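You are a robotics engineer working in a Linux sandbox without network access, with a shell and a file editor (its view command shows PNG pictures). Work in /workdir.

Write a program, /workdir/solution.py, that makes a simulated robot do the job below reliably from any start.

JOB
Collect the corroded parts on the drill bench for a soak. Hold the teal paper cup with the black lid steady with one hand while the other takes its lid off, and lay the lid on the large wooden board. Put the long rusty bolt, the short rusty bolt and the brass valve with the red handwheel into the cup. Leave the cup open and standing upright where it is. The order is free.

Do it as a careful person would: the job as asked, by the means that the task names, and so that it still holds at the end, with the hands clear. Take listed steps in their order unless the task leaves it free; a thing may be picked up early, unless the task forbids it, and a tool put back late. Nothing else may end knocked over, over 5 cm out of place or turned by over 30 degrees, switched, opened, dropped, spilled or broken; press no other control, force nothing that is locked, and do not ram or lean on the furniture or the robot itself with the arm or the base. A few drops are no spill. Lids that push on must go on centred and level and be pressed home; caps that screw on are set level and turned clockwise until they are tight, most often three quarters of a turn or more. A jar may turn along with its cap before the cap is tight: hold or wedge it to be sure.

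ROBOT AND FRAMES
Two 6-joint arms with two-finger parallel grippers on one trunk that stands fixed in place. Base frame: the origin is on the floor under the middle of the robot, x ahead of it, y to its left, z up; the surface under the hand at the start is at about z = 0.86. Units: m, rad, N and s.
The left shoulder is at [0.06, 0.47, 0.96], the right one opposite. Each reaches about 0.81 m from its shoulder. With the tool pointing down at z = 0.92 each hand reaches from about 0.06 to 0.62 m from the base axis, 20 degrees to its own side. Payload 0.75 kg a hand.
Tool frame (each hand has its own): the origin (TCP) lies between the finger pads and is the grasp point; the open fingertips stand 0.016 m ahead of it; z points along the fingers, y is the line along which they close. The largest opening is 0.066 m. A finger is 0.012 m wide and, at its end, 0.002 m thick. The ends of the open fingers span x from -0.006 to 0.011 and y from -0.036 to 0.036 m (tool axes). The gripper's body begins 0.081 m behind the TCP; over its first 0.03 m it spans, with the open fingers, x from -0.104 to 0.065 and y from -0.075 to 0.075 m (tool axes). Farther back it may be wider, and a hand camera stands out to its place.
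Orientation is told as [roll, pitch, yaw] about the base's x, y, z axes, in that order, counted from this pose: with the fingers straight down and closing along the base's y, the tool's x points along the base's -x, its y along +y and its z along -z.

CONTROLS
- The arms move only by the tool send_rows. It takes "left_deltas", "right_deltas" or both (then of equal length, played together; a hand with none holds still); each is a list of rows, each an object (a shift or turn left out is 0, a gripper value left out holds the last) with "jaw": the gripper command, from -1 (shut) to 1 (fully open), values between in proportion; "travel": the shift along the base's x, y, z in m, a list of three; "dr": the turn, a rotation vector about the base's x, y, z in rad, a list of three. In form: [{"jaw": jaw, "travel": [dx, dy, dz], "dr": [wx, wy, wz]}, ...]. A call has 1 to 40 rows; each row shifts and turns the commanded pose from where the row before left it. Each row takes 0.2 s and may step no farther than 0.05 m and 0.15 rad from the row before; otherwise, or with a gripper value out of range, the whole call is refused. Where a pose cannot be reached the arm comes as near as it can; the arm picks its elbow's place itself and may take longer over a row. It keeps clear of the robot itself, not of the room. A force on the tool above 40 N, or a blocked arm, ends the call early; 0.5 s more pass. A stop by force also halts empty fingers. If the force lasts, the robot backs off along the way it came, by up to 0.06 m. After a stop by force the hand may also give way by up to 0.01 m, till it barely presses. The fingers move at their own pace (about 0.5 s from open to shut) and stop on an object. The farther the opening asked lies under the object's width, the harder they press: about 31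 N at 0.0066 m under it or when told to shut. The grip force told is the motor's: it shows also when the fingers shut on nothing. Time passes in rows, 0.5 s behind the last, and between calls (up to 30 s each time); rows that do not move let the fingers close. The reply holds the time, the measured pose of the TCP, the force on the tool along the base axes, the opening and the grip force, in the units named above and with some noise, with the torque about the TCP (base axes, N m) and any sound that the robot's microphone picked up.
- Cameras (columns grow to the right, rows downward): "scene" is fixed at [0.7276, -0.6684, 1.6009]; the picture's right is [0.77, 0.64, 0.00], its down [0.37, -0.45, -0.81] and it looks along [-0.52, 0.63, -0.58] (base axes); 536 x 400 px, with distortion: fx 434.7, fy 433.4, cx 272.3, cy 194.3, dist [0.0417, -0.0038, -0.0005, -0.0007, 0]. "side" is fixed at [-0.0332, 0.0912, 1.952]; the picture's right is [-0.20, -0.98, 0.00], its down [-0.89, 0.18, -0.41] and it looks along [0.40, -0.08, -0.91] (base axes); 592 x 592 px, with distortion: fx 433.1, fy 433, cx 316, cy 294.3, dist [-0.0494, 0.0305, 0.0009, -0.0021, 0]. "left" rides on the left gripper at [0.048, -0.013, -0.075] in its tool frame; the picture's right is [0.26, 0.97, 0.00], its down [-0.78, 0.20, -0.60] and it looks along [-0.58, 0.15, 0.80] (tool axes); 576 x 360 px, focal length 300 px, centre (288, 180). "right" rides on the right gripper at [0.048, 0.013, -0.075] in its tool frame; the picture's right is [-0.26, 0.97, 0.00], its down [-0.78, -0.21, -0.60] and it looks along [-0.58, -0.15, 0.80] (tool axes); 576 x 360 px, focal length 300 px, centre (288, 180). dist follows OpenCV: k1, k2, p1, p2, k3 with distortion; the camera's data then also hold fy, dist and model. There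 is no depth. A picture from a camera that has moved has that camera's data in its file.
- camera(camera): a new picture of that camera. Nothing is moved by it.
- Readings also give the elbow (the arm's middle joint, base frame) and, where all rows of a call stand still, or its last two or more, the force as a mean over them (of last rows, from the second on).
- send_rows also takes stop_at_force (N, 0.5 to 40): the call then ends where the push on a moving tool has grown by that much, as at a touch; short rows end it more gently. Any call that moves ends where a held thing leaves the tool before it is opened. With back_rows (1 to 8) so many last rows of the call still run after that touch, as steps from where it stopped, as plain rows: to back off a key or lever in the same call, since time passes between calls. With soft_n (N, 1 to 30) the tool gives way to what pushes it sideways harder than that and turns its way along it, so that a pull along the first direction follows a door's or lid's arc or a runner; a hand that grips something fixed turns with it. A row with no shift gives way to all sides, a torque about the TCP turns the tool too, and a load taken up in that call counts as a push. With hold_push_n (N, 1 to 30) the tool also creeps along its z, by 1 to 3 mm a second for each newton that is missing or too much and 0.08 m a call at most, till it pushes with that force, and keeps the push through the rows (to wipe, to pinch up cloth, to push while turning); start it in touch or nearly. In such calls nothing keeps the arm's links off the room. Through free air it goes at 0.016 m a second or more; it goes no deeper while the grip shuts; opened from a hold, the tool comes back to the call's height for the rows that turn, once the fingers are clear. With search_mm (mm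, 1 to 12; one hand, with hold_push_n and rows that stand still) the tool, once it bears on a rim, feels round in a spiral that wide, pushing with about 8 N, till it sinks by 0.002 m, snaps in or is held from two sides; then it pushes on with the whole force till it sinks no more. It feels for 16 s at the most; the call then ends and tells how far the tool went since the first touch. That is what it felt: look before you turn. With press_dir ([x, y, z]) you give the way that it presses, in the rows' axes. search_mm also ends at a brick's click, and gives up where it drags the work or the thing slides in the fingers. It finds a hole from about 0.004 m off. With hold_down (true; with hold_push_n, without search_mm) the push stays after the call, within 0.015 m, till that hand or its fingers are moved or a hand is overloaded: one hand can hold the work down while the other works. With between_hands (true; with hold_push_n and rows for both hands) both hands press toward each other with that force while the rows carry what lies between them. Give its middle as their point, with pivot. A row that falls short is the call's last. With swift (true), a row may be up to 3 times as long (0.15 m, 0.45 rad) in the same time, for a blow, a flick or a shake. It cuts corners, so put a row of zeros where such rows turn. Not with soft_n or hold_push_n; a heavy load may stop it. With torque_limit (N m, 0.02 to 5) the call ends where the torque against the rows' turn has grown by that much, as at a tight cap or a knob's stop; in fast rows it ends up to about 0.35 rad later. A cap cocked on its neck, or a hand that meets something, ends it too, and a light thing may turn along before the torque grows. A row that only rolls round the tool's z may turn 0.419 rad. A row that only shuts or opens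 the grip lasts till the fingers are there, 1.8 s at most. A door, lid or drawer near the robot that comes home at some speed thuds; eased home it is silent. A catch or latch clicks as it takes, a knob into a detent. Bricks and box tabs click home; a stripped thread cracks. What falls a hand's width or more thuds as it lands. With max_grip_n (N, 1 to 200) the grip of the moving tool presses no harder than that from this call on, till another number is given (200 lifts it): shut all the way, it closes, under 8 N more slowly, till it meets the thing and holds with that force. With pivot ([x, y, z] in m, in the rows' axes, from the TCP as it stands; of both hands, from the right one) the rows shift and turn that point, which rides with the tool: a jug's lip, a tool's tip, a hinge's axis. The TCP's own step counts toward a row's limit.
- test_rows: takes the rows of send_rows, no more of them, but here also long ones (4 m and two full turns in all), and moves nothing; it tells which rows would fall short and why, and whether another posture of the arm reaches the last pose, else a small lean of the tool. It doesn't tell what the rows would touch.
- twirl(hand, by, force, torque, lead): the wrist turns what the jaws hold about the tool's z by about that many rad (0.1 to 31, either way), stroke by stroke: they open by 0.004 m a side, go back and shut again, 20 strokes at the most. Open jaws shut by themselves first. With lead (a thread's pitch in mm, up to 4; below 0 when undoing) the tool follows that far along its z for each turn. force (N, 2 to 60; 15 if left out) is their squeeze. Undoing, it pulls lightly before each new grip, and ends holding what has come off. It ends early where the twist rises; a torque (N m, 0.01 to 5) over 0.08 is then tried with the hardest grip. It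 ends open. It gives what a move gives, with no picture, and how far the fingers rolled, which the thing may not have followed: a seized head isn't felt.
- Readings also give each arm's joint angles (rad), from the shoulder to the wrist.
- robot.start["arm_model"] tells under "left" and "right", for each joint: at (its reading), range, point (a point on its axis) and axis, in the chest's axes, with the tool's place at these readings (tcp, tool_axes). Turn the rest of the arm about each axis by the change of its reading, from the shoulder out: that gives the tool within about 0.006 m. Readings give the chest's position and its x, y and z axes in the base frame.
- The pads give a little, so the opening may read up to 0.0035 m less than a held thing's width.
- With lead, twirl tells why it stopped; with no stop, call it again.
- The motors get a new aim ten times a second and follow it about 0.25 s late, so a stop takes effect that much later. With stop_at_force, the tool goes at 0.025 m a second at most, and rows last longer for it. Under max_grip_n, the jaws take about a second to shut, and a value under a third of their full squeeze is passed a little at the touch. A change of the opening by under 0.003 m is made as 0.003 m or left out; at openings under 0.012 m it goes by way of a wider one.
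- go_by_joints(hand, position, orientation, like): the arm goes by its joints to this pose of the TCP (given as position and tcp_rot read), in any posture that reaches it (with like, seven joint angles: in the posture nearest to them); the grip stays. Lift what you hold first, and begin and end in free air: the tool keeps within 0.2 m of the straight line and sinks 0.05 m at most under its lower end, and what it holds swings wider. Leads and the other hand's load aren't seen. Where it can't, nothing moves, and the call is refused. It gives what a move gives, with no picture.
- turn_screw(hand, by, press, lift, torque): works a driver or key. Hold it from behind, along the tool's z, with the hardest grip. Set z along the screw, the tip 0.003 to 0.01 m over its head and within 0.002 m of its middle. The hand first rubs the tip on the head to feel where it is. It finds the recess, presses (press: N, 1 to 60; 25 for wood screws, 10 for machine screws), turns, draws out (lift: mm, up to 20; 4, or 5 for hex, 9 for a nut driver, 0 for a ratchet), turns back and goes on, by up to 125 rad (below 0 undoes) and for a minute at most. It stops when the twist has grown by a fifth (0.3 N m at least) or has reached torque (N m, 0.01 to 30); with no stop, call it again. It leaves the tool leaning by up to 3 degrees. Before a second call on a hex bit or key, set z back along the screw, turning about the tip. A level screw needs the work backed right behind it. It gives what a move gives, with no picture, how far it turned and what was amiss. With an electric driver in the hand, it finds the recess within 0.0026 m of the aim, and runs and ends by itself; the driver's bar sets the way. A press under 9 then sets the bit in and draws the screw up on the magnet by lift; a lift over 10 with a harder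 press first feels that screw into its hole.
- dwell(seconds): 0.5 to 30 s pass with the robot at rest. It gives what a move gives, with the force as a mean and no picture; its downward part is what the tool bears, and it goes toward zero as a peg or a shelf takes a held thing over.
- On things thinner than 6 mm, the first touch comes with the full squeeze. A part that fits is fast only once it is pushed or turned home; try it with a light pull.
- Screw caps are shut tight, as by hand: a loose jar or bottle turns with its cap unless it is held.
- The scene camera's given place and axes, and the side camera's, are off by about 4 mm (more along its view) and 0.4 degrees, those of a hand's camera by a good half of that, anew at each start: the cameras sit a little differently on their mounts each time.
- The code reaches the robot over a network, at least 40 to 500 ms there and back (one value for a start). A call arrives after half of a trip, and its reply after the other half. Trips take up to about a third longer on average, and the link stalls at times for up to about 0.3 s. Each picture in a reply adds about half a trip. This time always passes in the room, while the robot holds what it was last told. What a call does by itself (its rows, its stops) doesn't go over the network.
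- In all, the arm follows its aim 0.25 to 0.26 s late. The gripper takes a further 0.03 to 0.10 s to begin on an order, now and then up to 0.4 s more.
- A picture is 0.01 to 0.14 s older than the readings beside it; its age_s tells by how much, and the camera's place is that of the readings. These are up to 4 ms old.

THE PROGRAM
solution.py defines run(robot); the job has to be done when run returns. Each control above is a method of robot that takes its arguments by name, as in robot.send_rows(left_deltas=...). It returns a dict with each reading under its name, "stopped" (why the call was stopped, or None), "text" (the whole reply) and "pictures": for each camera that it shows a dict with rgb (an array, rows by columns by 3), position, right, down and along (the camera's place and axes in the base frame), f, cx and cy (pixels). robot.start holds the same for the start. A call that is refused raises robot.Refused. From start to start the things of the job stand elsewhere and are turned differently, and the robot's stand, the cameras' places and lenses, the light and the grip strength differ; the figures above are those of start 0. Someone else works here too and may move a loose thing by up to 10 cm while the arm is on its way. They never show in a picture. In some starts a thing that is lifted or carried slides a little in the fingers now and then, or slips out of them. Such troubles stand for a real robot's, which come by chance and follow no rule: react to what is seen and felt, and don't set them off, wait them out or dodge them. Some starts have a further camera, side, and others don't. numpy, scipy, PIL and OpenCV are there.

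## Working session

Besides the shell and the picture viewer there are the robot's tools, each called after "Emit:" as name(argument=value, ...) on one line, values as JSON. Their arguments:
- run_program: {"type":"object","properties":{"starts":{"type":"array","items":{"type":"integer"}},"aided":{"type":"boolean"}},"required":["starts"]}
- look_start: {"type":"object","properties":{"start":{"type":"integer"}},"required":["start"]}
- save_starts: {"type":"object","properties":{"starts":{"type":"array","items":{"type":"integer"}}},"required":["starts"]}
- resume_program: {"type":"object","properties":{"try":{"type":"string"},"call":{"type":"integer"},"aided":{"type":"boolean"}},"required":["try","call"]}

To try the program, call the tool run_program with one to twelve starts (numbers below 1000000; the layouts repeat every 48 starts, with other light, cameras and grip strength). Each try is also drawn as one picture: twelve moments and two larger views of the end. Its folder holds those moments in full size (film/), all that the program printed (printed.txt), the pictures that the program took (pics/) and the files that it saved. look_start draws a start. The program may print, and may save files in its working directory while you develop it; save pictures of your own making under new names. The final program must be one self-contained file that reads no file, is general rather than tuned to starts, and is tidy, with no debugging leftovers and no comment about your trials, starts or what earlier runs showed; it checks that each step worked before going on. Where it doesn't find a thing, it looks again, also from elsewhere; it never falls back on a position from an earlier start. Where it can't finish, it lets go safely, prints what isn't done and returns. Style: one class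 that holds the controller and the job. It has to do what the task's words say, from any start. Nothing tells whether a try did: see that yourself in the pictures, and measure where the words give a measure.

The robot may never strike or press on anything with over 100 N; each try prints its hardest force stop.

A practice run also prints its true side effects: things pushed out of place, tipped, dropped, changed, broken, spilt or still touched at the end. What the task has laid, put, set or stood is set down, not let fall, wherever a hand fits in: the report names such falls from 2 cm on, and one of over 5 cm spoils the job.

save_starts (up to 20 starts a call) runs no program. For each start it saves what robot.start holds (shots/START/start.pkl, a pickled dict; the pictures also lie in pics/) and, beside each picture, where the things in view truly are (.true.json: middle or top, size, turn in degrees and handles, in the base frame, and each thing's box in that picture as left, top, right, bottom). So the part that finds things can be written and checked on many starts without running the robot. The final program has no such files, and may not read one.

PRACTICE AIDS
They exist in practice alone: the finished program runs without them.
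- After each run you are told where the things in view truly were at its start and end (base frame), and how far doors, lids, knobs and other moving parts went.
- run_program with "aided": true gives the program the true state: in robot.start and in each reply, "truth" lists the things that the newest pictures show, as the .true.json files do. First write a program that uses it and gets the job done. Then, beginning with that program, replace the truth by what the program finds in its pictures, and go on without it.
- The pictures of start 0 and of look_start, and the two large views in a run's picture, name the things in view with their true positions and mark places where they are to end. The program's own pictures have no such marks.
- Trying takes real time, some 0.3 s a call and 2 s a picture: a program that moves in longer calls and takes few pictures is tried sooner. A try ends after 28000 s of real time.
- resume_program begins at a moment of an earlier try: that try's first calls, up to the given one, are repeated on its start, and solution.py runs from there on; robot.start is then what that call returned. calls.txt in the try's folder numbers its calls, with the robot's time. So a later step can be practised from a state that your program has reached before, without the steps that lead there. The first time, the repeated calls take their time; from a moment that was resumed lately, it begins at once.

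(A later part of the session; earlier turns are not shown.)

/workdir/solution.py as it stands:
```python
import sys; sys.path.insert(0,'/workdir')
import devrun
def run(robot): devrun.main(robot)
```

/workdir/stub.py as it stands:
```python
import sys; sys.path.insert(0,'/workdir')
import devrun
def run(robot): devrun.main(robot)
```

```bash
cd /workdir && cat src/d_controller.py
```

```text
class SoakJob:
    """The controller of both arms, and the job."""

    def __init__(self, robot):
        self.robot = robot
        self.reading = robot.start
        self.cameras = [name for name in robot.start["pictures"] if name not in SIDE]
        self.state = np.zeros(29)
        self.doubt = np.diag(np.square(2 * ARM_DOUBT + [0.03, 0.03, 0.0005, 0.001, 0.001]))
        self.aim = {hand: self.read_joints(hand) for hand in SIDE}
        self.load = {hand: None for hand in SIDE}
        self.colours = {}
        self.views = []
        self.drill = None                       # the least and the greatest place that it may have
        self.edge = 0.0                         # the x of the bench's front edge
        self.wood_votes = np.zeros(MAP.shape[:2])
        self.wood = self.wood_votes - 1         # how far each cell of the map lies inside the wood
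        self.board = None                       # the same for the board alone
        self.parts = {}                         # those that have been found on the bench
        self.traces = []                        # places where there may be more
        self.wanted = list(PARTS)               # those that aren't in the cup yet
        self.missed = []                        # the grips that have failed
        self.wheel = 0.0                        # the heading of the valve's wheel in the cup
        self.cup_height = CUP_RIM + LID_HEIGHT
        self.cup_home = None
        self.cup_turn = 0.0                     # by how much the cup has been turned since
        self.cup_heading = None                 # that of the left hand when it let go of the cup
        self.cup_held = False
        self.lid_loose = False
        self.lid = None                         # where it lies, once it has been laid down

    # ---------------------------------------------------------------------------- the estimate

    @property
    def cup(self):
        return self.state[CUP_STATE].copy()

    def errors(self, hand):
        return self.state[ARM_STATE[hand]]

    def read_joints(self, hand, place=None):
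        """The joint readings, steadied by the more exact reading of the TCP's place."""
        q = np.delete(self.reading[f"{hand}_joint angles"], 2) * joint_signs(hand)
        jacobian = slope(lambda angles: forward(hand, angles)[0], q)
        miss = self.reading[f"{hand}_position"] - forward(hand, q)[0]
        return q + jacobian.T @ np.linalg.solve(jacobian @ jacobian.T + 0.01 * np.eye(3), miss)

    def joints(self, hand):
        return self.read_joints(hand) + self.errors(hand)[:6]

    def pose(self, hand):
        return forward(hand, self.joints(hand))[:2]

    def opening(self, hand):
        return self.reading[f"{hand}_opening"]

    def holds(self, hand):
        return self.opening(hand) > 0.003 and self.reading[f"{hand}_grasp_force"] > 3

    def is_at(self, hand, place, within):
        return norm(self.pose(hand)[0] - place) < within

    def balls(self, hand):
        return arm_balls(hand, self.joints(hand), self.opening(hand), self.load[hand])

    def learn(self, expected, measured, noise, gate=30.0):
        """An iterated Kalman update; a measurement that contradicts the estimate is turned down."""
        state = self.state
        for _ in range(3):
            jacobian = slope(expected, state)
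            miss = measured - expected(state) + jacobian @ (state - self.state)
            weight = np.linalg.inv(jacobian @ self.doubt @ jacobian.T + noise)
            gain = self.doubt @ jacobian.T @ weight
            state = self.state + gain @ miss
        if miss @ weight @ miss > gate:
            return False
        self.state, self.doubt = state, self.doubt - gain @ jacobian @ self.doubt
        self.doubt = (self.doubt + self.doubt.T) / 2
        return True

    def doubt_cup(self, shift=0.1, lean=0.0):
        self.doubt[CUP_STATE, CUP_STATE] += np.diag(np.square([shift, shift, 0.03 * lean, lean, lean]))

    # --------------------------------------------------------------------------------- looking

    def look(self, camera, picture=None):
        view = make_view(picture or self.call("camera", camera=camera)["pictures"][camera])
        if camera in SIDE:
            seat, seat_axes = camera_mount(camera)
            axes, q = view.axes @ seat_axes.T, self.read_joints(camera)
            exact = [p for p in inverse(camera, view.place - axes @ seat, axes) if np.abs(p - q).max() < 0.02]
            view.hand, view.read_q, view.opening = camera, exact[0] if exact else q, self.opening(camera)
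            self.place_view(view)
            place, axes = self.pose(camera)
            for side in (1, -1):
                paint_hull(view.hidden, project(view, place + finger_points(view.opening, side) @ axes.T))
        for hand in SIDE:
            if hand != camera:
                paint_arm(view, self.balls(hand))
        view.hidden = grown(view.hidden, 5).astype(np.uint8)
        view.squash = self.cup_held * CUP_SQUASH * unit(self.pose("left")[1][:, 1] * [1, 1, 0])
        colours = bench_colours(view)
        unclipped = colours[colours.max(1) < 250]
        if len(unclipped) > 400 or camera not in self.colours and len(unclipped) > 20:
            self.colours.setdefault(camera, []).append(np.median(unclipped, 0))
        bench = np.median(self.colours.get(camera, [BENCH_COLOUR]), 0)
        balance(view, bench * (np.median(colours[:, 1]) / bench[1] if len(colours) > 100 else 1))
        self.views.append(view)
        return view

    def place_view(self, view):
        if view.hand:
            view.place, view.axes = camera_pose(view.hand, view.read_q, self.errors(view.hand))

    def sight_cup(self, view):
        """Learns from a hand camera's view of the cup; tells whether it shows the cup at all."""
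        def expected(state):
            place, axes = camera_pose(view.hand, view.read_q, state[ARM_STATE[view.hand]])
            change, cup = view.axes @ axes.T, state[CUP_STATE]
            axis = change @ cup_axes(cup)[:, 2]
            return np.r_[view.place + change @ (cup[:3] - place), axis[:2] / axis[2]]

        outlines = (fit_cup_outline(view, guess, [0.03, 0.03, 0.03, 0.08, 0.08])[0]
                    for guess in [self.cup] + cup_guesses(view))
        for rough in chain(outlines, [self.cup] * self.cup_held):
            fit = rough is not None and fit_cup_dots(view, rough)
            if not fit:
                continue
            noise = fit[1] + np.diag(np.square([0.0006] * 3 + [0.002] * 2))
            for shift, lean in ((0, 0), (0.1, 0), (0, 0.1)):
                self.doubt_cup(shift, lean)
                if self.learn(expected, fit[0], noise):
                    self.place_view(view)
                    return True
        return False

    def viewpoints(self, hand, target, headings, dips, rolls, distance, low=False):
        """Free arm postures whose camera sees the target between the fingertips, or low in its picture."""
        seat, seat_axes = camera_mount(hand)
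        sight = unit(seat_axes @ ([0.1 * -SIDE[hand], 0.25, 1] if low else [0.04 * -SIDE[hand], -0.12, 1]))
        world, outward = self.world(hand), heading_of(target - SHOULDER[hand])
        found = []
        for heading, dip, roll in product(headings, dips, rolls):
            axes = tool_axes(outward + heading, dip, roll) @ about_y(np.arctan2(-sight[0], sight[2]))
            found += inverse(hand, target - axes @ (seat + distance * sight), axes)
        return [q for q in found if q[2] > 0.75 and abs(q[4]) > 0.2 and self.clearance(hand, q, world) > 0.03]

    # ---------------------------------------------------------------------------- keeping clear

    def world(self, hand, without=(), opening=None):
        """What this hand has to keep clear of; 'without' names what it is meant to touch."""
        other = self.balls(OTHER[hand])
        other[:, 3] = np.maximum(other[:, 3], 0.01)
        balls = [other] + [part_balls(part) for name, part in self.parts.items() if name not in without]
        if self.lid is not None and "lid" not in without:
            balls.append(lid_balls(self.lid + 0.008 * UP, np.eye(3)))
        boxes = [ROOM, DRILL + self.drill] + ([] if "bench" in without else [CLUTTER])
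        return SimpleNamespace(boxes=np.vstack(boxes), balls=np.vstack(balls), opening=opening or self.opening(hand),
                               load=None if "load" in without else self.load[hand], without=without, cup=self.cup)

    def clearance(self, hand, q, world):
        balls = arm_balls(hand, q, world.opening, world.load)
        body = np.vstack([balls[32:32 + len(GRIPPER)], balls[-11:]])
        over_bench, by_cup = (body if name in world.without else balls for name in ("bench", "cup"))
        aside, above = -map_value(self.wood, balls), balls[:, 2] - BOARD_TOP
        to_wood = np.hypot(np.maximum(aside, 0), np.maximum(above, 0)) + np.minimum(np.maximum(aside, above), 0)
        gaps = [(over_bench[:, 2] - over_bench[:, 3]).min() - TABLE, (to_wood - balls[:, 3]).min(),
                gap_to_boxes(np.delete(balls, [-4, -3], 0), world.boxes),
                gap_to_balls(balls, world.balls), gap_to_cup(by_cup, world.cup, self.cup_height)]
        if gap_to_balls(balls[:-11], balls[-11:-5]) < 0 or gap_to_balls(balls[:-11], balls[-4:-2]) < 0:
            gaps.append(-0.01)
        return min(gaps)

    def route(self, hand, goal):
        """Postures that lead to the goal by straight joint moves through free air, or None."""
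        start, world = self.joints(hand), self.world(hand)
        ends = [(forward(hand, q)[0], self.clearance(hand, q, world)) for q in (start, goal)]
        known = {}

        def free(first, last):
            key = first.tobytes() + last.tobytes()
            if key not in known:
                known[key] = all(
                    self.clearance(hand, q, world) > min(0.03, *(
                        gap - 0.004 + 0.15 * norm(forward(hand, q)[0] - place) for place, gap in ends))
                    for q in np.linspace(first, last, 2 + int(norm((last - first) * JOINT_SWEEP) / 0.02)))
            return known[key]

        def near(q):
            lifts = [q + [swing, back, bend, 0, 0, 0] for swing, back, bend in
                     product((0, -0.3, 0.3), (-0.15, -0.35, -0.6), (-0.25, 0, 0.3))]
            return [q] + [p for p in lifts if np.all((p > JOINT_LOW) & (p < JOINT_HIGH))
                          and self.clearance(hand, p, world) > 0.03]

        if free(start, goal):
            return [goal]
        routes = [[start, out, back, goal] for out, back in product(near(start), near(goal))]
        for way in sorted(routes, key=lambda way: norm(np.diff(way, axis=0) * JOINT_SWEEP).sum()):
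            if free(way[0], way[1]) and free(way[2], way[3]) and free(way[1], way[2]):
                return [q for before, q in zip(way, way[1:]) if q is not before]
        return None

    def plan(self, hand, options, world, margin=0.008, keep=4, from_here=False):
        """The best options, each a cost and poses to pass on straight lines, that the arm can follow."""
        start, plans = self.joints(hand), []
        rated = [(option.cost + 0.3 * norm((q - start) * JOINT_SWEEP), q, option)
                 for option in options for q in ([start] if from_here else inverse(hand, *option.poses[0]))]
        for cost, first, option in sorted(rated, key=lambda entry: entry[0]):
            if len(plans) >= keep and cost > sorted(plan.cost for plan in plans)[keep - 1]:
                break
            path = [first]
            for pose in option.poses[0 if from_here else 1:]:
                line = straight(hand, path[-1], *pose)
                if line is None:
                    break
                path += line
            else:
                elbow, wrist = np.abs(path).min(0)[[2, 4]]
                gap = min(self.clearance(hand, q, world) for q in path) if wrist > 0.12 else 0
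                if gap > margin:
                    cost += 20 * max(0.025 - gap, 0) + 5 * max(0.35 - wrist, 0) + 4 * max(BENT - elbow, 0)
                    plans.append(SimpleNamespace(**{**vars(option), "cost": cost, "first": first}))
        return sorted(plans, key=lambda plan: plan.cost)[:keep]

    def begin(self, hand, plans):
        """Brings the arm to the first pose of the best plan that it can get to."""
        return next((plan for plan in plans if self.swing(hand, plan.first)), None)

    # ---------------------------------------------------------------------------------- moving

    def call(self, control, **arguments):
        reply = getattr(self.robot, control)(**arguments)
        self.reading = {**self.reading, **reply}
        for sound in re.findall(r"heard:.*", reply["text"]):
            for word in re.findall(r"pop|snap", sound):
                self.lid_loose = word == "pop"
        return reply

    def lead(self, hand, lead, before, q):
        """The motors' lead on the joints that takes up their play for the step to q."""
        down, up = joint_play(hand, q)
        return np.where(q - before > 4e-4, np.maximum(lead, up), np.where(q - before < -4e-4, np.minimum(lead, down), lead))

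    def swing(self, hand, goal):
        """Goes to a posture through free air and comes to rest; tells whether it got there."""
        way = self.route(hand, goal)
        if way is None:
            return False
        for stop in way:
            start = self.joints(hand)
            legs = 1 + int(norm((stop - start) * JOINT_SWEEP) / 0.3)
            if not all(self.go_by_joints(hand, q) for q in np.linspace(start, stop, legs + 1)[1:]):
                return False
        self.call("dwell", seconds=0.5)
        return np.abs(self.joints(hand) - goal).max() < 0.15

    def go_by_joints(self, hand, q):
        """One straight move of the joints; by rows if the arm is stretched or the robot finds no way."""
        start, (down, up) = self.joints(hand), joint_play(hand, q)
        aim = q - self.errors(hand)[:6] + self.lead(hand, (down + up) / 2, start, q)
        place, axes, _ = forward(hand, aim)
        if min(start[2], q[2]) > BENT:
            with suppress(self.robot.Refused):
                reply = self.call("go_by_joints", hand=hand, position=place.tolist(),
                                  orientation=Rotation.from_matrix(axes @ TOOL_DOWN).as_euler("xyz").tolist(),
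                                  like=np.insert(aim * joint_signs(hand), 2, 0).tolist())
                self.aim[hand] = self.read_joints(hand) if reply["stopped"] else aim
                return not reply["stopped"]
        steps = np.abs(q - start) / [0.05, 0.04, 0.05, 0.1, 0.1, 0.12]
        return self.follow(hand, np.linspace(start, q, 2 + int(steps.max()))[1:])

    def rest(self, hand):
        return np.abs(self.joints(hand) - REST).max() < 0.15 or self.swing(hand, REST)

    def follow(self, hand, path, **options):
        """Moves along a joint path by rows; tells whether it ran to its end."""
        before, offsets = self.joints(hand), self.errors(hand)[:6]
        down, up = joint_play(hand, before)
        aim, rows = self.aim[hand], []
        lead = np.clip(aim + offsets - before, 1.5 * down - 0.02, 1.5 * up + 0.02)
        for q in path:
            lead = self.lead(hand, lead, before, q)
            (start, start_axes, _), (place, axes, _) = forward(hand, aim), forward(hand, q - offsets + lead)
            twist = turn_between(start_axes, axes)
            count = 1 + int(max(norm(place - start) / 0.045, norm(twist) / 0.14))
            rows += count * [{"travel": ((place - start) / count).tolist(), "dr": (twist / count).tolist()}]
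            before, aim = q, q - offsets + lead
        self.aim[hand] = aim
        return self.send(hand, rows + [{}], **options)

    def send(self, hand, rows, **options):
        for first in range(0, len(rows), 40):
            if self.call("send_rows", **{f"{hand}_deltas": rows[first:first + 40]}, **options)["stopped"]:
                self.aim[hand] = self.read_joints(hand)
                return False
        return True

    def glide(self, hand, place, axes=None, step=0.02, within=None):
        """Goes on a straight line to a pose, correcting till it is 'within' that of its place."""
        axes = self.pose(hand)[1] if axes is None else axes
        for _ in range(4):
            path = straight(hand, self.joints(hand), place, axes, step, 1.2)
            if path is None or not self.follow(hand, path):
                return False
            if within is None or norm(self.pose(hand)[0] - place) < within:
                break
        return True

    def shift(self, hand, by, step=0.02):
        return self.glide(hand, self.pose(hand)[0] + by, step=step)

    def open(self, hand, opening=WIDE):
        self.send(hand, [{"jaw": min(2 * opening / WIDE - 1, 1)}, {}, {}], max_grip_n=200)

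    def close(self, hand, force=200):
        """Shuts the fingers with at most this force and tells the opening."""
        any(self.send(hand, [{"jaw": -1}] + 4 * [{}], max_grip_n=force) for _ in range(2))
        for _ in range(6):
            before = self.opening(hand)
            self.send(hand, [{}])
            if abs(self.opening(hand) - before) < 0.0004:
                break
        return self.opening(hand)

    # ----------------------------------------------------------------------------- calibration

    def find_cup(self, views):
        """Sets the cup roughly from any view that shows it."""
        fits = [fit_cup_outline(view, guess, [0.04, 0.04, 0.002, 0.005, 0.005]) + (view,)
                for view in views for guess in cup_guesses(view)]
        fits = [(share + 0.3 * (view is views[0]), cup) for cup, share, view in fits if share > 0.15]
        if fits:
            self.state[CUP_STATE] = [*max(fits, key=lambda fit: fit[0])[1][:2], CUP_FOOT, 0, 0]
            self.doubt_cup()
        return bool(fits)

    def calibrate(self, hand, count):
        """Looks at the cup from the postures that tell most about the arm's joint offsets."""
        def worth(q):
            def expected(state):
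                place, axes = camera_pose(hand, q - self.errors(hand)[:6], state[ARM_STATE[hand]])
                cup = state[CUP_STATE]
                return np.r_[(cup[:3] - place) @ axes / 0.001, cup_axes(cup)[:, 2] @ axes / 0.003]
            jacobian = slope(expected, self.state)
            gain = np.linalg.slogdet(np.eye(6) + jacobian @ self.doubt @ jacobian.T)[1]
            return gain - 2.5 * norm((q - self.joints(hand)) * JOINT_SWEEP)

        sightings, been = 0, []
        for _ in range(2 * count + 2):
            options = []
            for distance in (0.24, 0.32, 0.4):
                if len(options) < 5:
                    options += [q for q in self.viewpoints(hand, self.cup[:3] + 0.085 * UP, (-0.7, -0.35, 0, 0.35, 0.7),
                                                           (0.25, 0.5, 0.75), (-1.5, -0.75, 0, 0.75, 1.5), distance)
                                if all(norm(q - p) > 0.7 for p in been)]
            for q in sorted(options, key=worth, reverse=True)[:8]:
                if self.swing(hand, q):
                    break
            been.append(self.joints(hand))
            sightings += self.sight_cup(self.look(hand))
            if sightings == count:
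                return True
        return False

    def calibrate_camera(self, hand):
        """Learns how the camera sits on its mount from where it sees the open fingers."""
        shifts = np.array([finger_edge_shifts(view) for view in self.views
                           if view.hand == hand and view.opening > WIDE - 0.001])
        for column, row in zip(shifts.T, finger_edge_slopes(hand)):
            seen = column[np.isfinite(column)]
            if len(seen) and np.sum(np.abs(seen - np.median(seen)) < 0.5) >= 2:
                self.learn(lambda state: row[None] @ state[ARM_STATE[hand]][6:], np.median(seen), np.eye(1), gate=16)

    # ------------------------------------------------------------------------ finding the things

    def past_cup(self, view):
        """A copy of a view, placed by the newest estimate, in which the cup counts as hidden."""
        view = SimpleNamespace(**{**vars(view), "hidden": view.hidden.copy(), "edge": self.edge})
        self.place_view(view)
        outline = on_cup(self.cup, np.arange(12)[:, None] * np.pi / 6, np.array([0, self.cup_height]),
                         np.array([CUP_RADIUS, LID_RADIUS]) + 0.008)
        paint_hull(view.hidden, project(view, outline))
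        return view

    def find_drill(self):
        evidence = sum(drill_evidence(self.past_cup(view)) for view in self.views if view.hand != "right")
        places = DRILL_PLACES[evidence > evidence.max() - 0.001]
        self.drill, self.edge = np.r_[places.min(0), places.max(0)], places[:, 0].mean() - DRILL_BACK

    def notice(self, view):
        """Brings the wood's map and the parts' places up to date with a view."""
        view = self.past_cup(view)
        evidence = wood_evidence(view) * (1 if view.hand else 0.6)
        self.wood_votes = np.where(evidence != 0, 0.35 * self.wood_votes + evidence, self.wood_votes)
        wood = opened(closed(self.wood_votes > 0, 0.012), 0.044)
        wood |= self.board is not None and self.board > 0
        self.wood = np.minimum(distances(wood), 1) - np.minimum(distances(~wood), 1)
        for name, part in list(self.parts.items()) if view.hand else ():
            fit = fit_part(view, [part])
            if part.near and fit.found > 0.3 and fit.missed < 0.3 * fit.found:
                self.parts[name] = fit
            elif part.near and fit.missed > max(0.25, fit.found):
                del self.parts[name]
        names = [name for name in self.wanted if name not in self.parts or view.hand and not self.parts[name].near]
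        for name, fit in find_parts(view, names, self.wood).items():
            if all(gap_to_balls(part_balls(fit), part_balls(part)) > -0.006
                   for other, part in self.parts.items() if other != name and part.near):
                self.parts[name] = fit
        self.traces = find_traces(view, set(names) - set(self.parts), self.wood) + self.traces

    def look_at(self, place, distance=0.32, plumb=False):
        """A view down on a place (on the bench, if no height is given) by a free hand, from a new side."""
        target, options = np.r_[place, TABLE][:3], []
        dips, weight = ((1.25, 1.4, 1.55), 6) if plumb else ((0.9, 1.1, 1.4), 0.7)
        for hand in ("right",) if self.cup_held else SIDE:
            for q in self.viewpoints(hand, target, (-0.6, 0, 0.6), dips, (-2.4, -1.5, 0, 1.5, 2.4), distance, plumb):
                eye = camera_pose(hand, q - self.errors(hand)[:6], self.errors(hand))[0]
                sight = np.c_[np.linspace(eye, target, 12), np.full(12, 0.04)]
                behind_cup = gap_to_cup(sight, self.cup, CUP_RIM) < 0
                stale = any(norm(view.place - eye) < 0.05 for view in self.views[-8:])
                options.append((norm((q - self.joints(hand)) * JOINT_SWEEP) + behind_cup + stale + 0.4 * (hand == "left")
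                                + weight * norm((eye - target)[:2]) / distance, hand, q))
        for _, hand, q in sorted(options, key=lambda option: option[0])[:6]:
            if self.swing(hand, q):
                view = self.look(hand)
                self.notice(view)
                if hand == "left":
                    self.rest("left")
                return view
        return None

    def survey(self, names, near=None):
        """Looks about till these parts have been seen from close by; tells whether they all were."""
        self.traces = []
        for camera in self.cameras:
            self.notice(self.look(camera))
        spots, visited = ([] if near is None else [near]) + list(SEARCH_SPOTS + [self.edge, 0]), []
        while spots and not all(name in self.parts and self.parts[name].near for name in names):
            rough = [part for part in self.parts.values() if part.name in names and not part.near]
            known = visited + [part.place for part in self.parts.values()]
            traces = [place for place in self.traces if all(norm(place - other) > 0.06 for other in known)]
            visited.append(rough[0].place if rough else traces[0] if traces else spots.pop(0))
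            self.look_at(visited[-1])
            if rough and self.parts[rough[0].name] is rough[0]:
                spots.insert(0, self.parts.pop(rough[0].name).place)
            spots = spots[:30 - len(visited)]
        return all(name in self.parts for name in names)

    def find_board(self):
        """Looks about for the board, and at it from close by."""
        for spot in [None, *(SEARCH_SPOTS[::-1] + [self.edge, 0])]:
            if spot is not None:
                self.look_at(spot, 0.36)
            if self.wood.max() > 0.045:
                self.look_at(MAP[self.wood > self.wood.max() - 0.01].mean(0), 0.36)
                self.board = fit_board(self.wood_votes)
                if self.board is not None:
                    self.wood = np.maximum(self.wood, self.board)
                    return True
        return False

    def board_stays(self):
        """Looks whether the board still lies where it did, and fits it anew if not."""
        for camera in self.cameras + ["right"]:
            self.notice(self.look(camera))
        board = fit_board(self.wood_votes)
        if board is None or np.abs(board - self.board)[self.board > 0].max() < 0.025:
            return True
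        self.board = board
        return False
```

```bash
cd /workdir && cp stub.py solution.py && cat src/c_things.py
```

```text
def on_map(view, mask, height):
    """A view's mask as it falls on the bench's map at a height; hidden cells are left out."""
    pixels = project(view, MAP + (height - TABLE) * UP).astype(np.float32)
    steep = view.place[2] - height > 0.4 * norm(MAP[..., :2] - view.place[:2])
    return steep & (cv2.remap((mask & (view.hidden == 0)).astype(np.uint8), pixels, None, cv2.INTER_NEAREST) > 0)


def closed(mask, gap):
    """A mask on the map with its gaps up to this width filled."""
    return cv2.morphologyEx(mask.astype(np.uint8), cv2.MORPH_CLOSE, np.ones((int(gap / CELL) | 1,) * 2)) > 0


def opened(mask, width):
    """A mask on the map without what is narrower than this."""
    return ~closed(~mask, width)


def wood_evidence(view):
    """For each cell of the map: 1 if the view shows a piece of wood on it, -1 if bare bench, else 0."""
    wood = np.all([closed(on_map(view, view.wood, z), 0.02) for z in (TABLE + 0.003, BOARD_TOP)], axis=0)
    pale = view.bench & (view.red - view.blue < 0.1)
    bare = on_map(view, pale, TABLE) | on_map(view, pale, BOARD_TOP)
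    return np.where(wood & (MAP[..., 0] > view.edge + 0.02), 1.0, -1.0 * bare)


def fit_board(votes):
    """How far each cell of the map lies inside the board that fits the votes best; None if none does."""
    def inside(offsets, angle):
        return (BOARD_SIZE / 2 - np.abs(offsets @ about_z(angle)[:2, :2])).min(-1)

    votes, fits = np.sign(votes), []
    for angle in np.arange(18) * np.pi / 18:
        depth = inside(CELL * np.moveaxis(np.mgrid[-45:46, -45:46], 0, -1), angle)
        within, around = (cv2.filter2D(votes, -1, kernel / kernel.sum(), borderType=cv2.BORDER_CONSTANT)
                          for kernel in (depth > 0, (depth <= 0) & (depth > -0.02)))
        best = np.unravel_index((within - 0.5 * around).argmax(), votes.shape)
        fits.append((within[best] - 0.5 * around[best], within[best], MAP[best][:2], angle))
    _, share, middle, angle = max(fits, key=lambda fit: fit[0])
    return inside(MAP[..., :2] - middle, angle) if share > 0.45 else None


def distances(mask):
    """How far each cell of the map lies inside a mask (m)."""
    return CELL * cv2.distanceTransform(np.pad(mask, 1, "edge").astype(np.uint8), cv2.DIST_L2, 5)[1:-1, 1:-1]


def map_value(field, points):
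    cells = np.clip(np.round((points[..., :2] - MAP[0, 0, :2]) / CELL).astype(int), 0, np.array(field.shape) - 1)
    return field[cells[..., 0], cells[..., 1]]


def drill_evidence(view):
    """How much more dark than bright bench the drill's outline would cover at each of its places (m2)."""
    votes = ((1.0 * view.grey - (view.bench & (view.light > -0.3))) * (view.hidden == 0))[::4, ::4]
    ground = at_height(view, 4 * np.argwhere(np.ones_like(votes))[:, ::-1], TABLE)
    on_bench = ((ground - view.place) @ view.axes[:, 2] > 0) & np.all(np.abs(ground[:, :2] - [0.57, 0.5]) < [0.24, 0.6], 1)
    votes *= on_bench.reshape(votes.shape)
    corners = np.array([list(product(*box.reshape(2, 3).T)) for box in DRILL[:3]])
    covered = [votes[reduce(paint_hull, boxes, np.zeros(votes.shape, np.uint8)) > 0].sum()
               for boxes in project(view, DRILL_PLACES[:, None, None] + corners) / 4]
    return covered * (4 * norm(DRILL_PLACES + TABLE * UP - view.place) / view.lens[0, 0]) ** 2


def cover(view, balls, pixels):
    """How much of each pixel the balls cover."""
    radii = balls[:, 3] * view.lens[0, 0] / np.maximum((balls[:, :3] - view.place) @ view.axes[:, 2], 0.02)
    offsets = pixels[:, None] - project(view, balls[:, :3])
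    return np.clip(radii + 0.5 - np.sqrt(np.einsum("ijk,ijk->ij", offsets, offsets)), 0, 1)


def fit_part(view, guesses):
    """Moves the best of the guessed parts till its outline covers the most of its colours.

    Shares of that outline's area: found is on those colours, missed on bare ground, beside left out.
    """
    name, middle = guesses[0].name, np.r_[guesses[0].place, guesses[0].support + 0.015]
    scale = view.lens[0, 0] / max((middle - view.place) @ view.axes[:, 2], 0.05)
    steps = np.arange(-0.13 * scale, 0.13 * scale, max(1, round(0.0018 * scale)))
    pixels = np.round(project(view, middle) + np.stack(np.meshgrid(steps, steps), -1).reshape(-1, 2))
    reach = np.vstack([part_balls(guess) for guess in guesses]) + [0, 0, 0, 0.018]
    pixels = pixels[cover(view, reach[::1 + len(reach) // 60], pixels).max(1) > 0]
    free = view.hidden == 0
    colours = (view.brass, view.wheel) if name == "valve" else (view.rust,)
    inside = at_height(view, pixels, middle[2])[:, 0] - view.edge
    match = np.stack([sample(colour & free, pixels) * (inside > -0.025) for colour in colours], -1)
    ground = np.maximum(sample(view.bench | view.wood, pixels), inside < 0.015) * sample(free, pixels) * (1 - match.max(1))
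    wheel = PARTS[name].balls[:, 2] > 0.03

    def rated(part, way=0.0, angle=0.0):
        part = SimpleNamespace(**{**vars(part), "place": part.place + way, "heading": part.heading + angle})
        covered = cover(view, part_balls(part), pixels)
        rim = covered[:, wheel].max(1, initial=0)
        body = covered[:, ~wheel].max(1) * (1 - rim)
        sums = (body @ match.max(1) + rim @ match[:, -1], body @ ground + rim @ (ground + match[:, 0]),
                (1 - body - rim) @ match.max(1))
        part.found, part.missed, part.beside = np.array(sums) / ((body + rim).sum() + 1e-6)
        part.score = sums[0] - sums[1]
        return part

    def refined(part):
        for step in (0.006, 0.003, 0.0015, 0.0007):
            for _ in range(6):
                along = step * level(part.heading)[:2]
                moves = ((along, 0), (along[::-1] * [-1, 1], 0), (0 * along, step / 0.03))
                best = max((rated(part, sign * way, sign * angle) for way, angle in moves for sign in (1, -1)), key=score)
                if best.score <= part.score:
                    break
                part = best
        return part

    score = attrgetter("score")
    part = max(map(refined, sorted(map(rated, guesses), key=score)[-3:]), key=score)
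    ring = cover(view, part_balls(part) + [0, 0, 0, 0.01], pixels).max(1) - cover(view, part_balls(part), pixels).max(1)
    part.clear = ring @ ground / (ring.sum() + 1e-6)
    if name != "valve":
        ends = cover(view, part_balls(part)[[0, -1]] + np.outer([-0.015, 0.018], [*level(part.heading), 0]), pixels)
        part.clear = min(part.clear, 0.2 + (ground @ ends / (ends.sum(0) + 1e-6)).min())
    part.whole = min(part.found, part.clear) > (0.5 if name == "valve" else 0.7) and part.beside < 0.5
    part.near = view.hand is not None
    return part


def fit_hold(view, name, hold, place, axes):
    """A held part's origin and axes in the tool frame, as it has turned and slid between the fingers."""
    warm = (view.red - view.blue > 0.08) & ~view.teal
    votes = [2 * mask - 1 for mask in (warm, warm & (view.red + view.blue > 0.05))]
    ring, pads = level(np.arange(12) * np.pi / 6), 0.008 * UP
    drums = [(np.roll(np.vstack([radius * ring + end * UP for end in ends]), axis + 1, 1), reddish)
             for axis, *ends, radius, reddish in PARTS[name].drums]

    def moved(by):
        pivot = about_y(by[1] / 0.04)
        return pivot @ (hold[0] - pads) + pads + by * [1, 0, 1], pivot @ hold[1]

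    def score(by):
        (origin, own_axes), masks = moved(by), np.zeros((2, *warm.shape), np.uint8)
        for points, reddish in drums:
            paint_hull(masks[int(reddish)], project(view, place + (origin + points @ own_axes.T) @ axes.T))
        return votes[0][masks[0] > masks[1]].sum() + votes[1][masks[1] > 0].sum() - 30000 * norm(by * [1, 0.5, 1])

    best = max(np.array(list(product((-0.01, 0, 0.01), np.arange(-0.03, 0.061, 0.01), (-0.005, 0, 0.005)))), key=score)
    for step in np.repeat((0.004, 0.002, 0.001), 3):
        best = max(best + step * np.array(list(product((0, 1, -1), repeat=3))), key=score)
    return moved(best)


def patches(view, mask, least, most):
    """The pixels of each patch of a mask that lies on the bench and is of about this area (m2)."""
    pixels = np.argwhere(mask & (view.hidden == 0))[:, ::-1]
    if not len(pixels):
        return
    places = at_height(view, pixels, TABLE + 0.015)
    depths, mask = (places - view.place) @ view.axes[:, 2], np.zeros_like(mask)
    keep = (depths > 0) & (view.place[2] - TABLE > 0.45 * norm(places - view.place)) & (places[:, 0] > view.edge - 0.025)
    pixels, places, depths = pixels[keep], places[keep], depths[keep]
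    mask[pixels[:, 1], pixels[:, 0]] = True
    labels = cv2.connectedComponents(grown(mask, 1).astype(np.uint8))[1][pixels[:, 1], pixels[:, 0]]
    for label in np.flatnonzero(np.bincount(labels) > 8):
        own = labels == label
        x, y, _ = places[own].mean(0)
        if least < np.sum((depths[own] / view.lens[0, 0]) ** 2) < most and view.edge < x < 0.8 and abs(y) < 0.68:
            yield pixels[own]


def find_parts(view, names, wood):
    """The best fit of each of these parts that a view shows as a whole, on the bench or on the wood."""
    def guess(name, place, heading, roll=0.0):
        return SimpleNamespace(name=name, place=place[:2], heading=heading, roll=roll, support=support)

    def support_of(pixels):
        return BOARD_TOP if map_value(wood, at_height(view, pixels.mean(0), BOARD_TOP + 0.01)[0]) > 0.01 else TABLE

    fits = []
    for pixels in patches(view, view.rust & ~grown(view.wheel, 2), 0.0003, 0.003) if set(names) - {"valve"} else ():
        support = support_of(pixels)
        points = at_height(view, pixels, support + 0.008)
        along = np.linalg.svd(points - points.mean(0), full_matrices=False)[2][0]
        first, last = np.percentile((points - points.mean(0)) @ along, [1, 99])
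        name, half = ("long bolt", 0.054) if last - first > 0.092 else ("short bolt", 0.039)
        if name in names and 0.05 < last - first < 0.14:
            fits.append(fit_part(view, [guess(name, points.mean(0) + along * (end - sign * half), heading_of(along) + flip)
                                        for end, sign in ((first, -1), (last, 1)) for flip in (0, np.pi)]))
    for pixels in patches(view, view.wheel, 0.00005, 0.002) if "valve" in names else ():
        support, guesses = support_of(pixels), []
        for heading, roll in product(np.arange(12) * np.pi / 6, PARTS["valve"].rolls):
            origin, axes = part_pose(guess("valve", np.zeros(2), heading, roll))
            hub = origin + 0.038 * axes[:, 2]
            guesses.append(guess("valve", at_height(view, pixels.mean(0), hub[2])[0] - hub, heading, roll))
        fits.append(fit_part(view, guesses))
    return {fit.name: fit for fit in sorted(fits, key=lambda fit: fit.found - fit.missed - fit.beside) if fit.whole}


def find_traces(view, names, wood):
    """Places on the bench that show the colours of these parts."""
    masks = [view.wheel] * ("valve" in names) + [view.rust & ~grown(view.wheel, 4)] * bool(set(names) - {"valve"})
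    places = [at_height(view, pixels.mean(0), TABLE + 0.02)[0, :2]
              for mask in masks for pixels in patches(view, mask, 0.00015, 0.003)]
    return [place for place in places if place[0] < 0.7 and abs(place[1] + 0.1) < 0.5 and map_value(wood, place) < -0.02]


def find_lid(view, near):
    """The middle of the lid if a view shows it lying within 6 cm of a place, else None.

    It is told by the round edge of its top and by that top being smooth and colder in colour than paper.
    """
    cells = 0.001 * np.dstack(np.mgrid[-110:111, -110:111, :1])
    pixels = project(view, near + cells + LID_HEIGHT * UP)
    rise = np.array(np.gradient(sample(view.light, pixels)))
    rise /= np.hypot(np.hypot(*rise), 0.03)
    radius, (x, y, _) = norm(cells[60:-60, 60:-60]), np.moveaxis(unit(cells[60:-60, 60:-60]), -1, 0)

    def mean(image, where, weight=1.0):
        return cv2.filter2D(image.astype(float), -1, weight * where / where.sum())[50:-50, 50:-50]

    ring = np.abs(radius - LID_TOP) < 0.001
    edge = mean(rise[0] ** 2, ring, x * x) + mean(rise[0] * rise[1], ring, 2 * x * y) + mean(rise[1] ** 2, ring, y * y)
    plain = mean(sample(view.cold, pixels) * (1 - np.sum(rise ** 2, 0)), radius < LID_TOP - 0.005)
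    best = np.unravel_index((edge + 2 * plain).argmax(), edge.shape)
    return near + cells[50:-50, 50:-50][best] if edge[best] > 0.6 and plain[best] > 0.45 else None


def through_mouth(view, cup):
    """The pixels that look into the cup, and the area that each covers there (m2)."""
    mouth = on_cup(cup, np.arange(16) * np.pi / 8, CUP_RIM, 0.04)
    depth = (on_cup(cup, 0, CUP_RIM / 2, 0) - view.place) @ view.axes[:, 2]
    return paint_hull(np.zeros_like(view.hidden), project(view, mouth)) > 0, (depth / view.lens[0, 0]) ** 2


def count_in_cup(view, cup):
    """How many valves and how many bolts a view shows in the cup."""
    inside, area = through_mouth(view, cup)
    rust = cv2.morphologyEx(np.uint8(inside & view.brown & ~grown(view.wheel, 3)), cv2.MORPH_OPEN, np.ones((3, 3)))
    sizes = area * cv2.connectedComponentsWithStats(rust, connectivity=4)[2][1:, 4]
    return int(area * np.sum(inside & view.brass) > 0.0002), np.sum(sizes > 0.00005)
```

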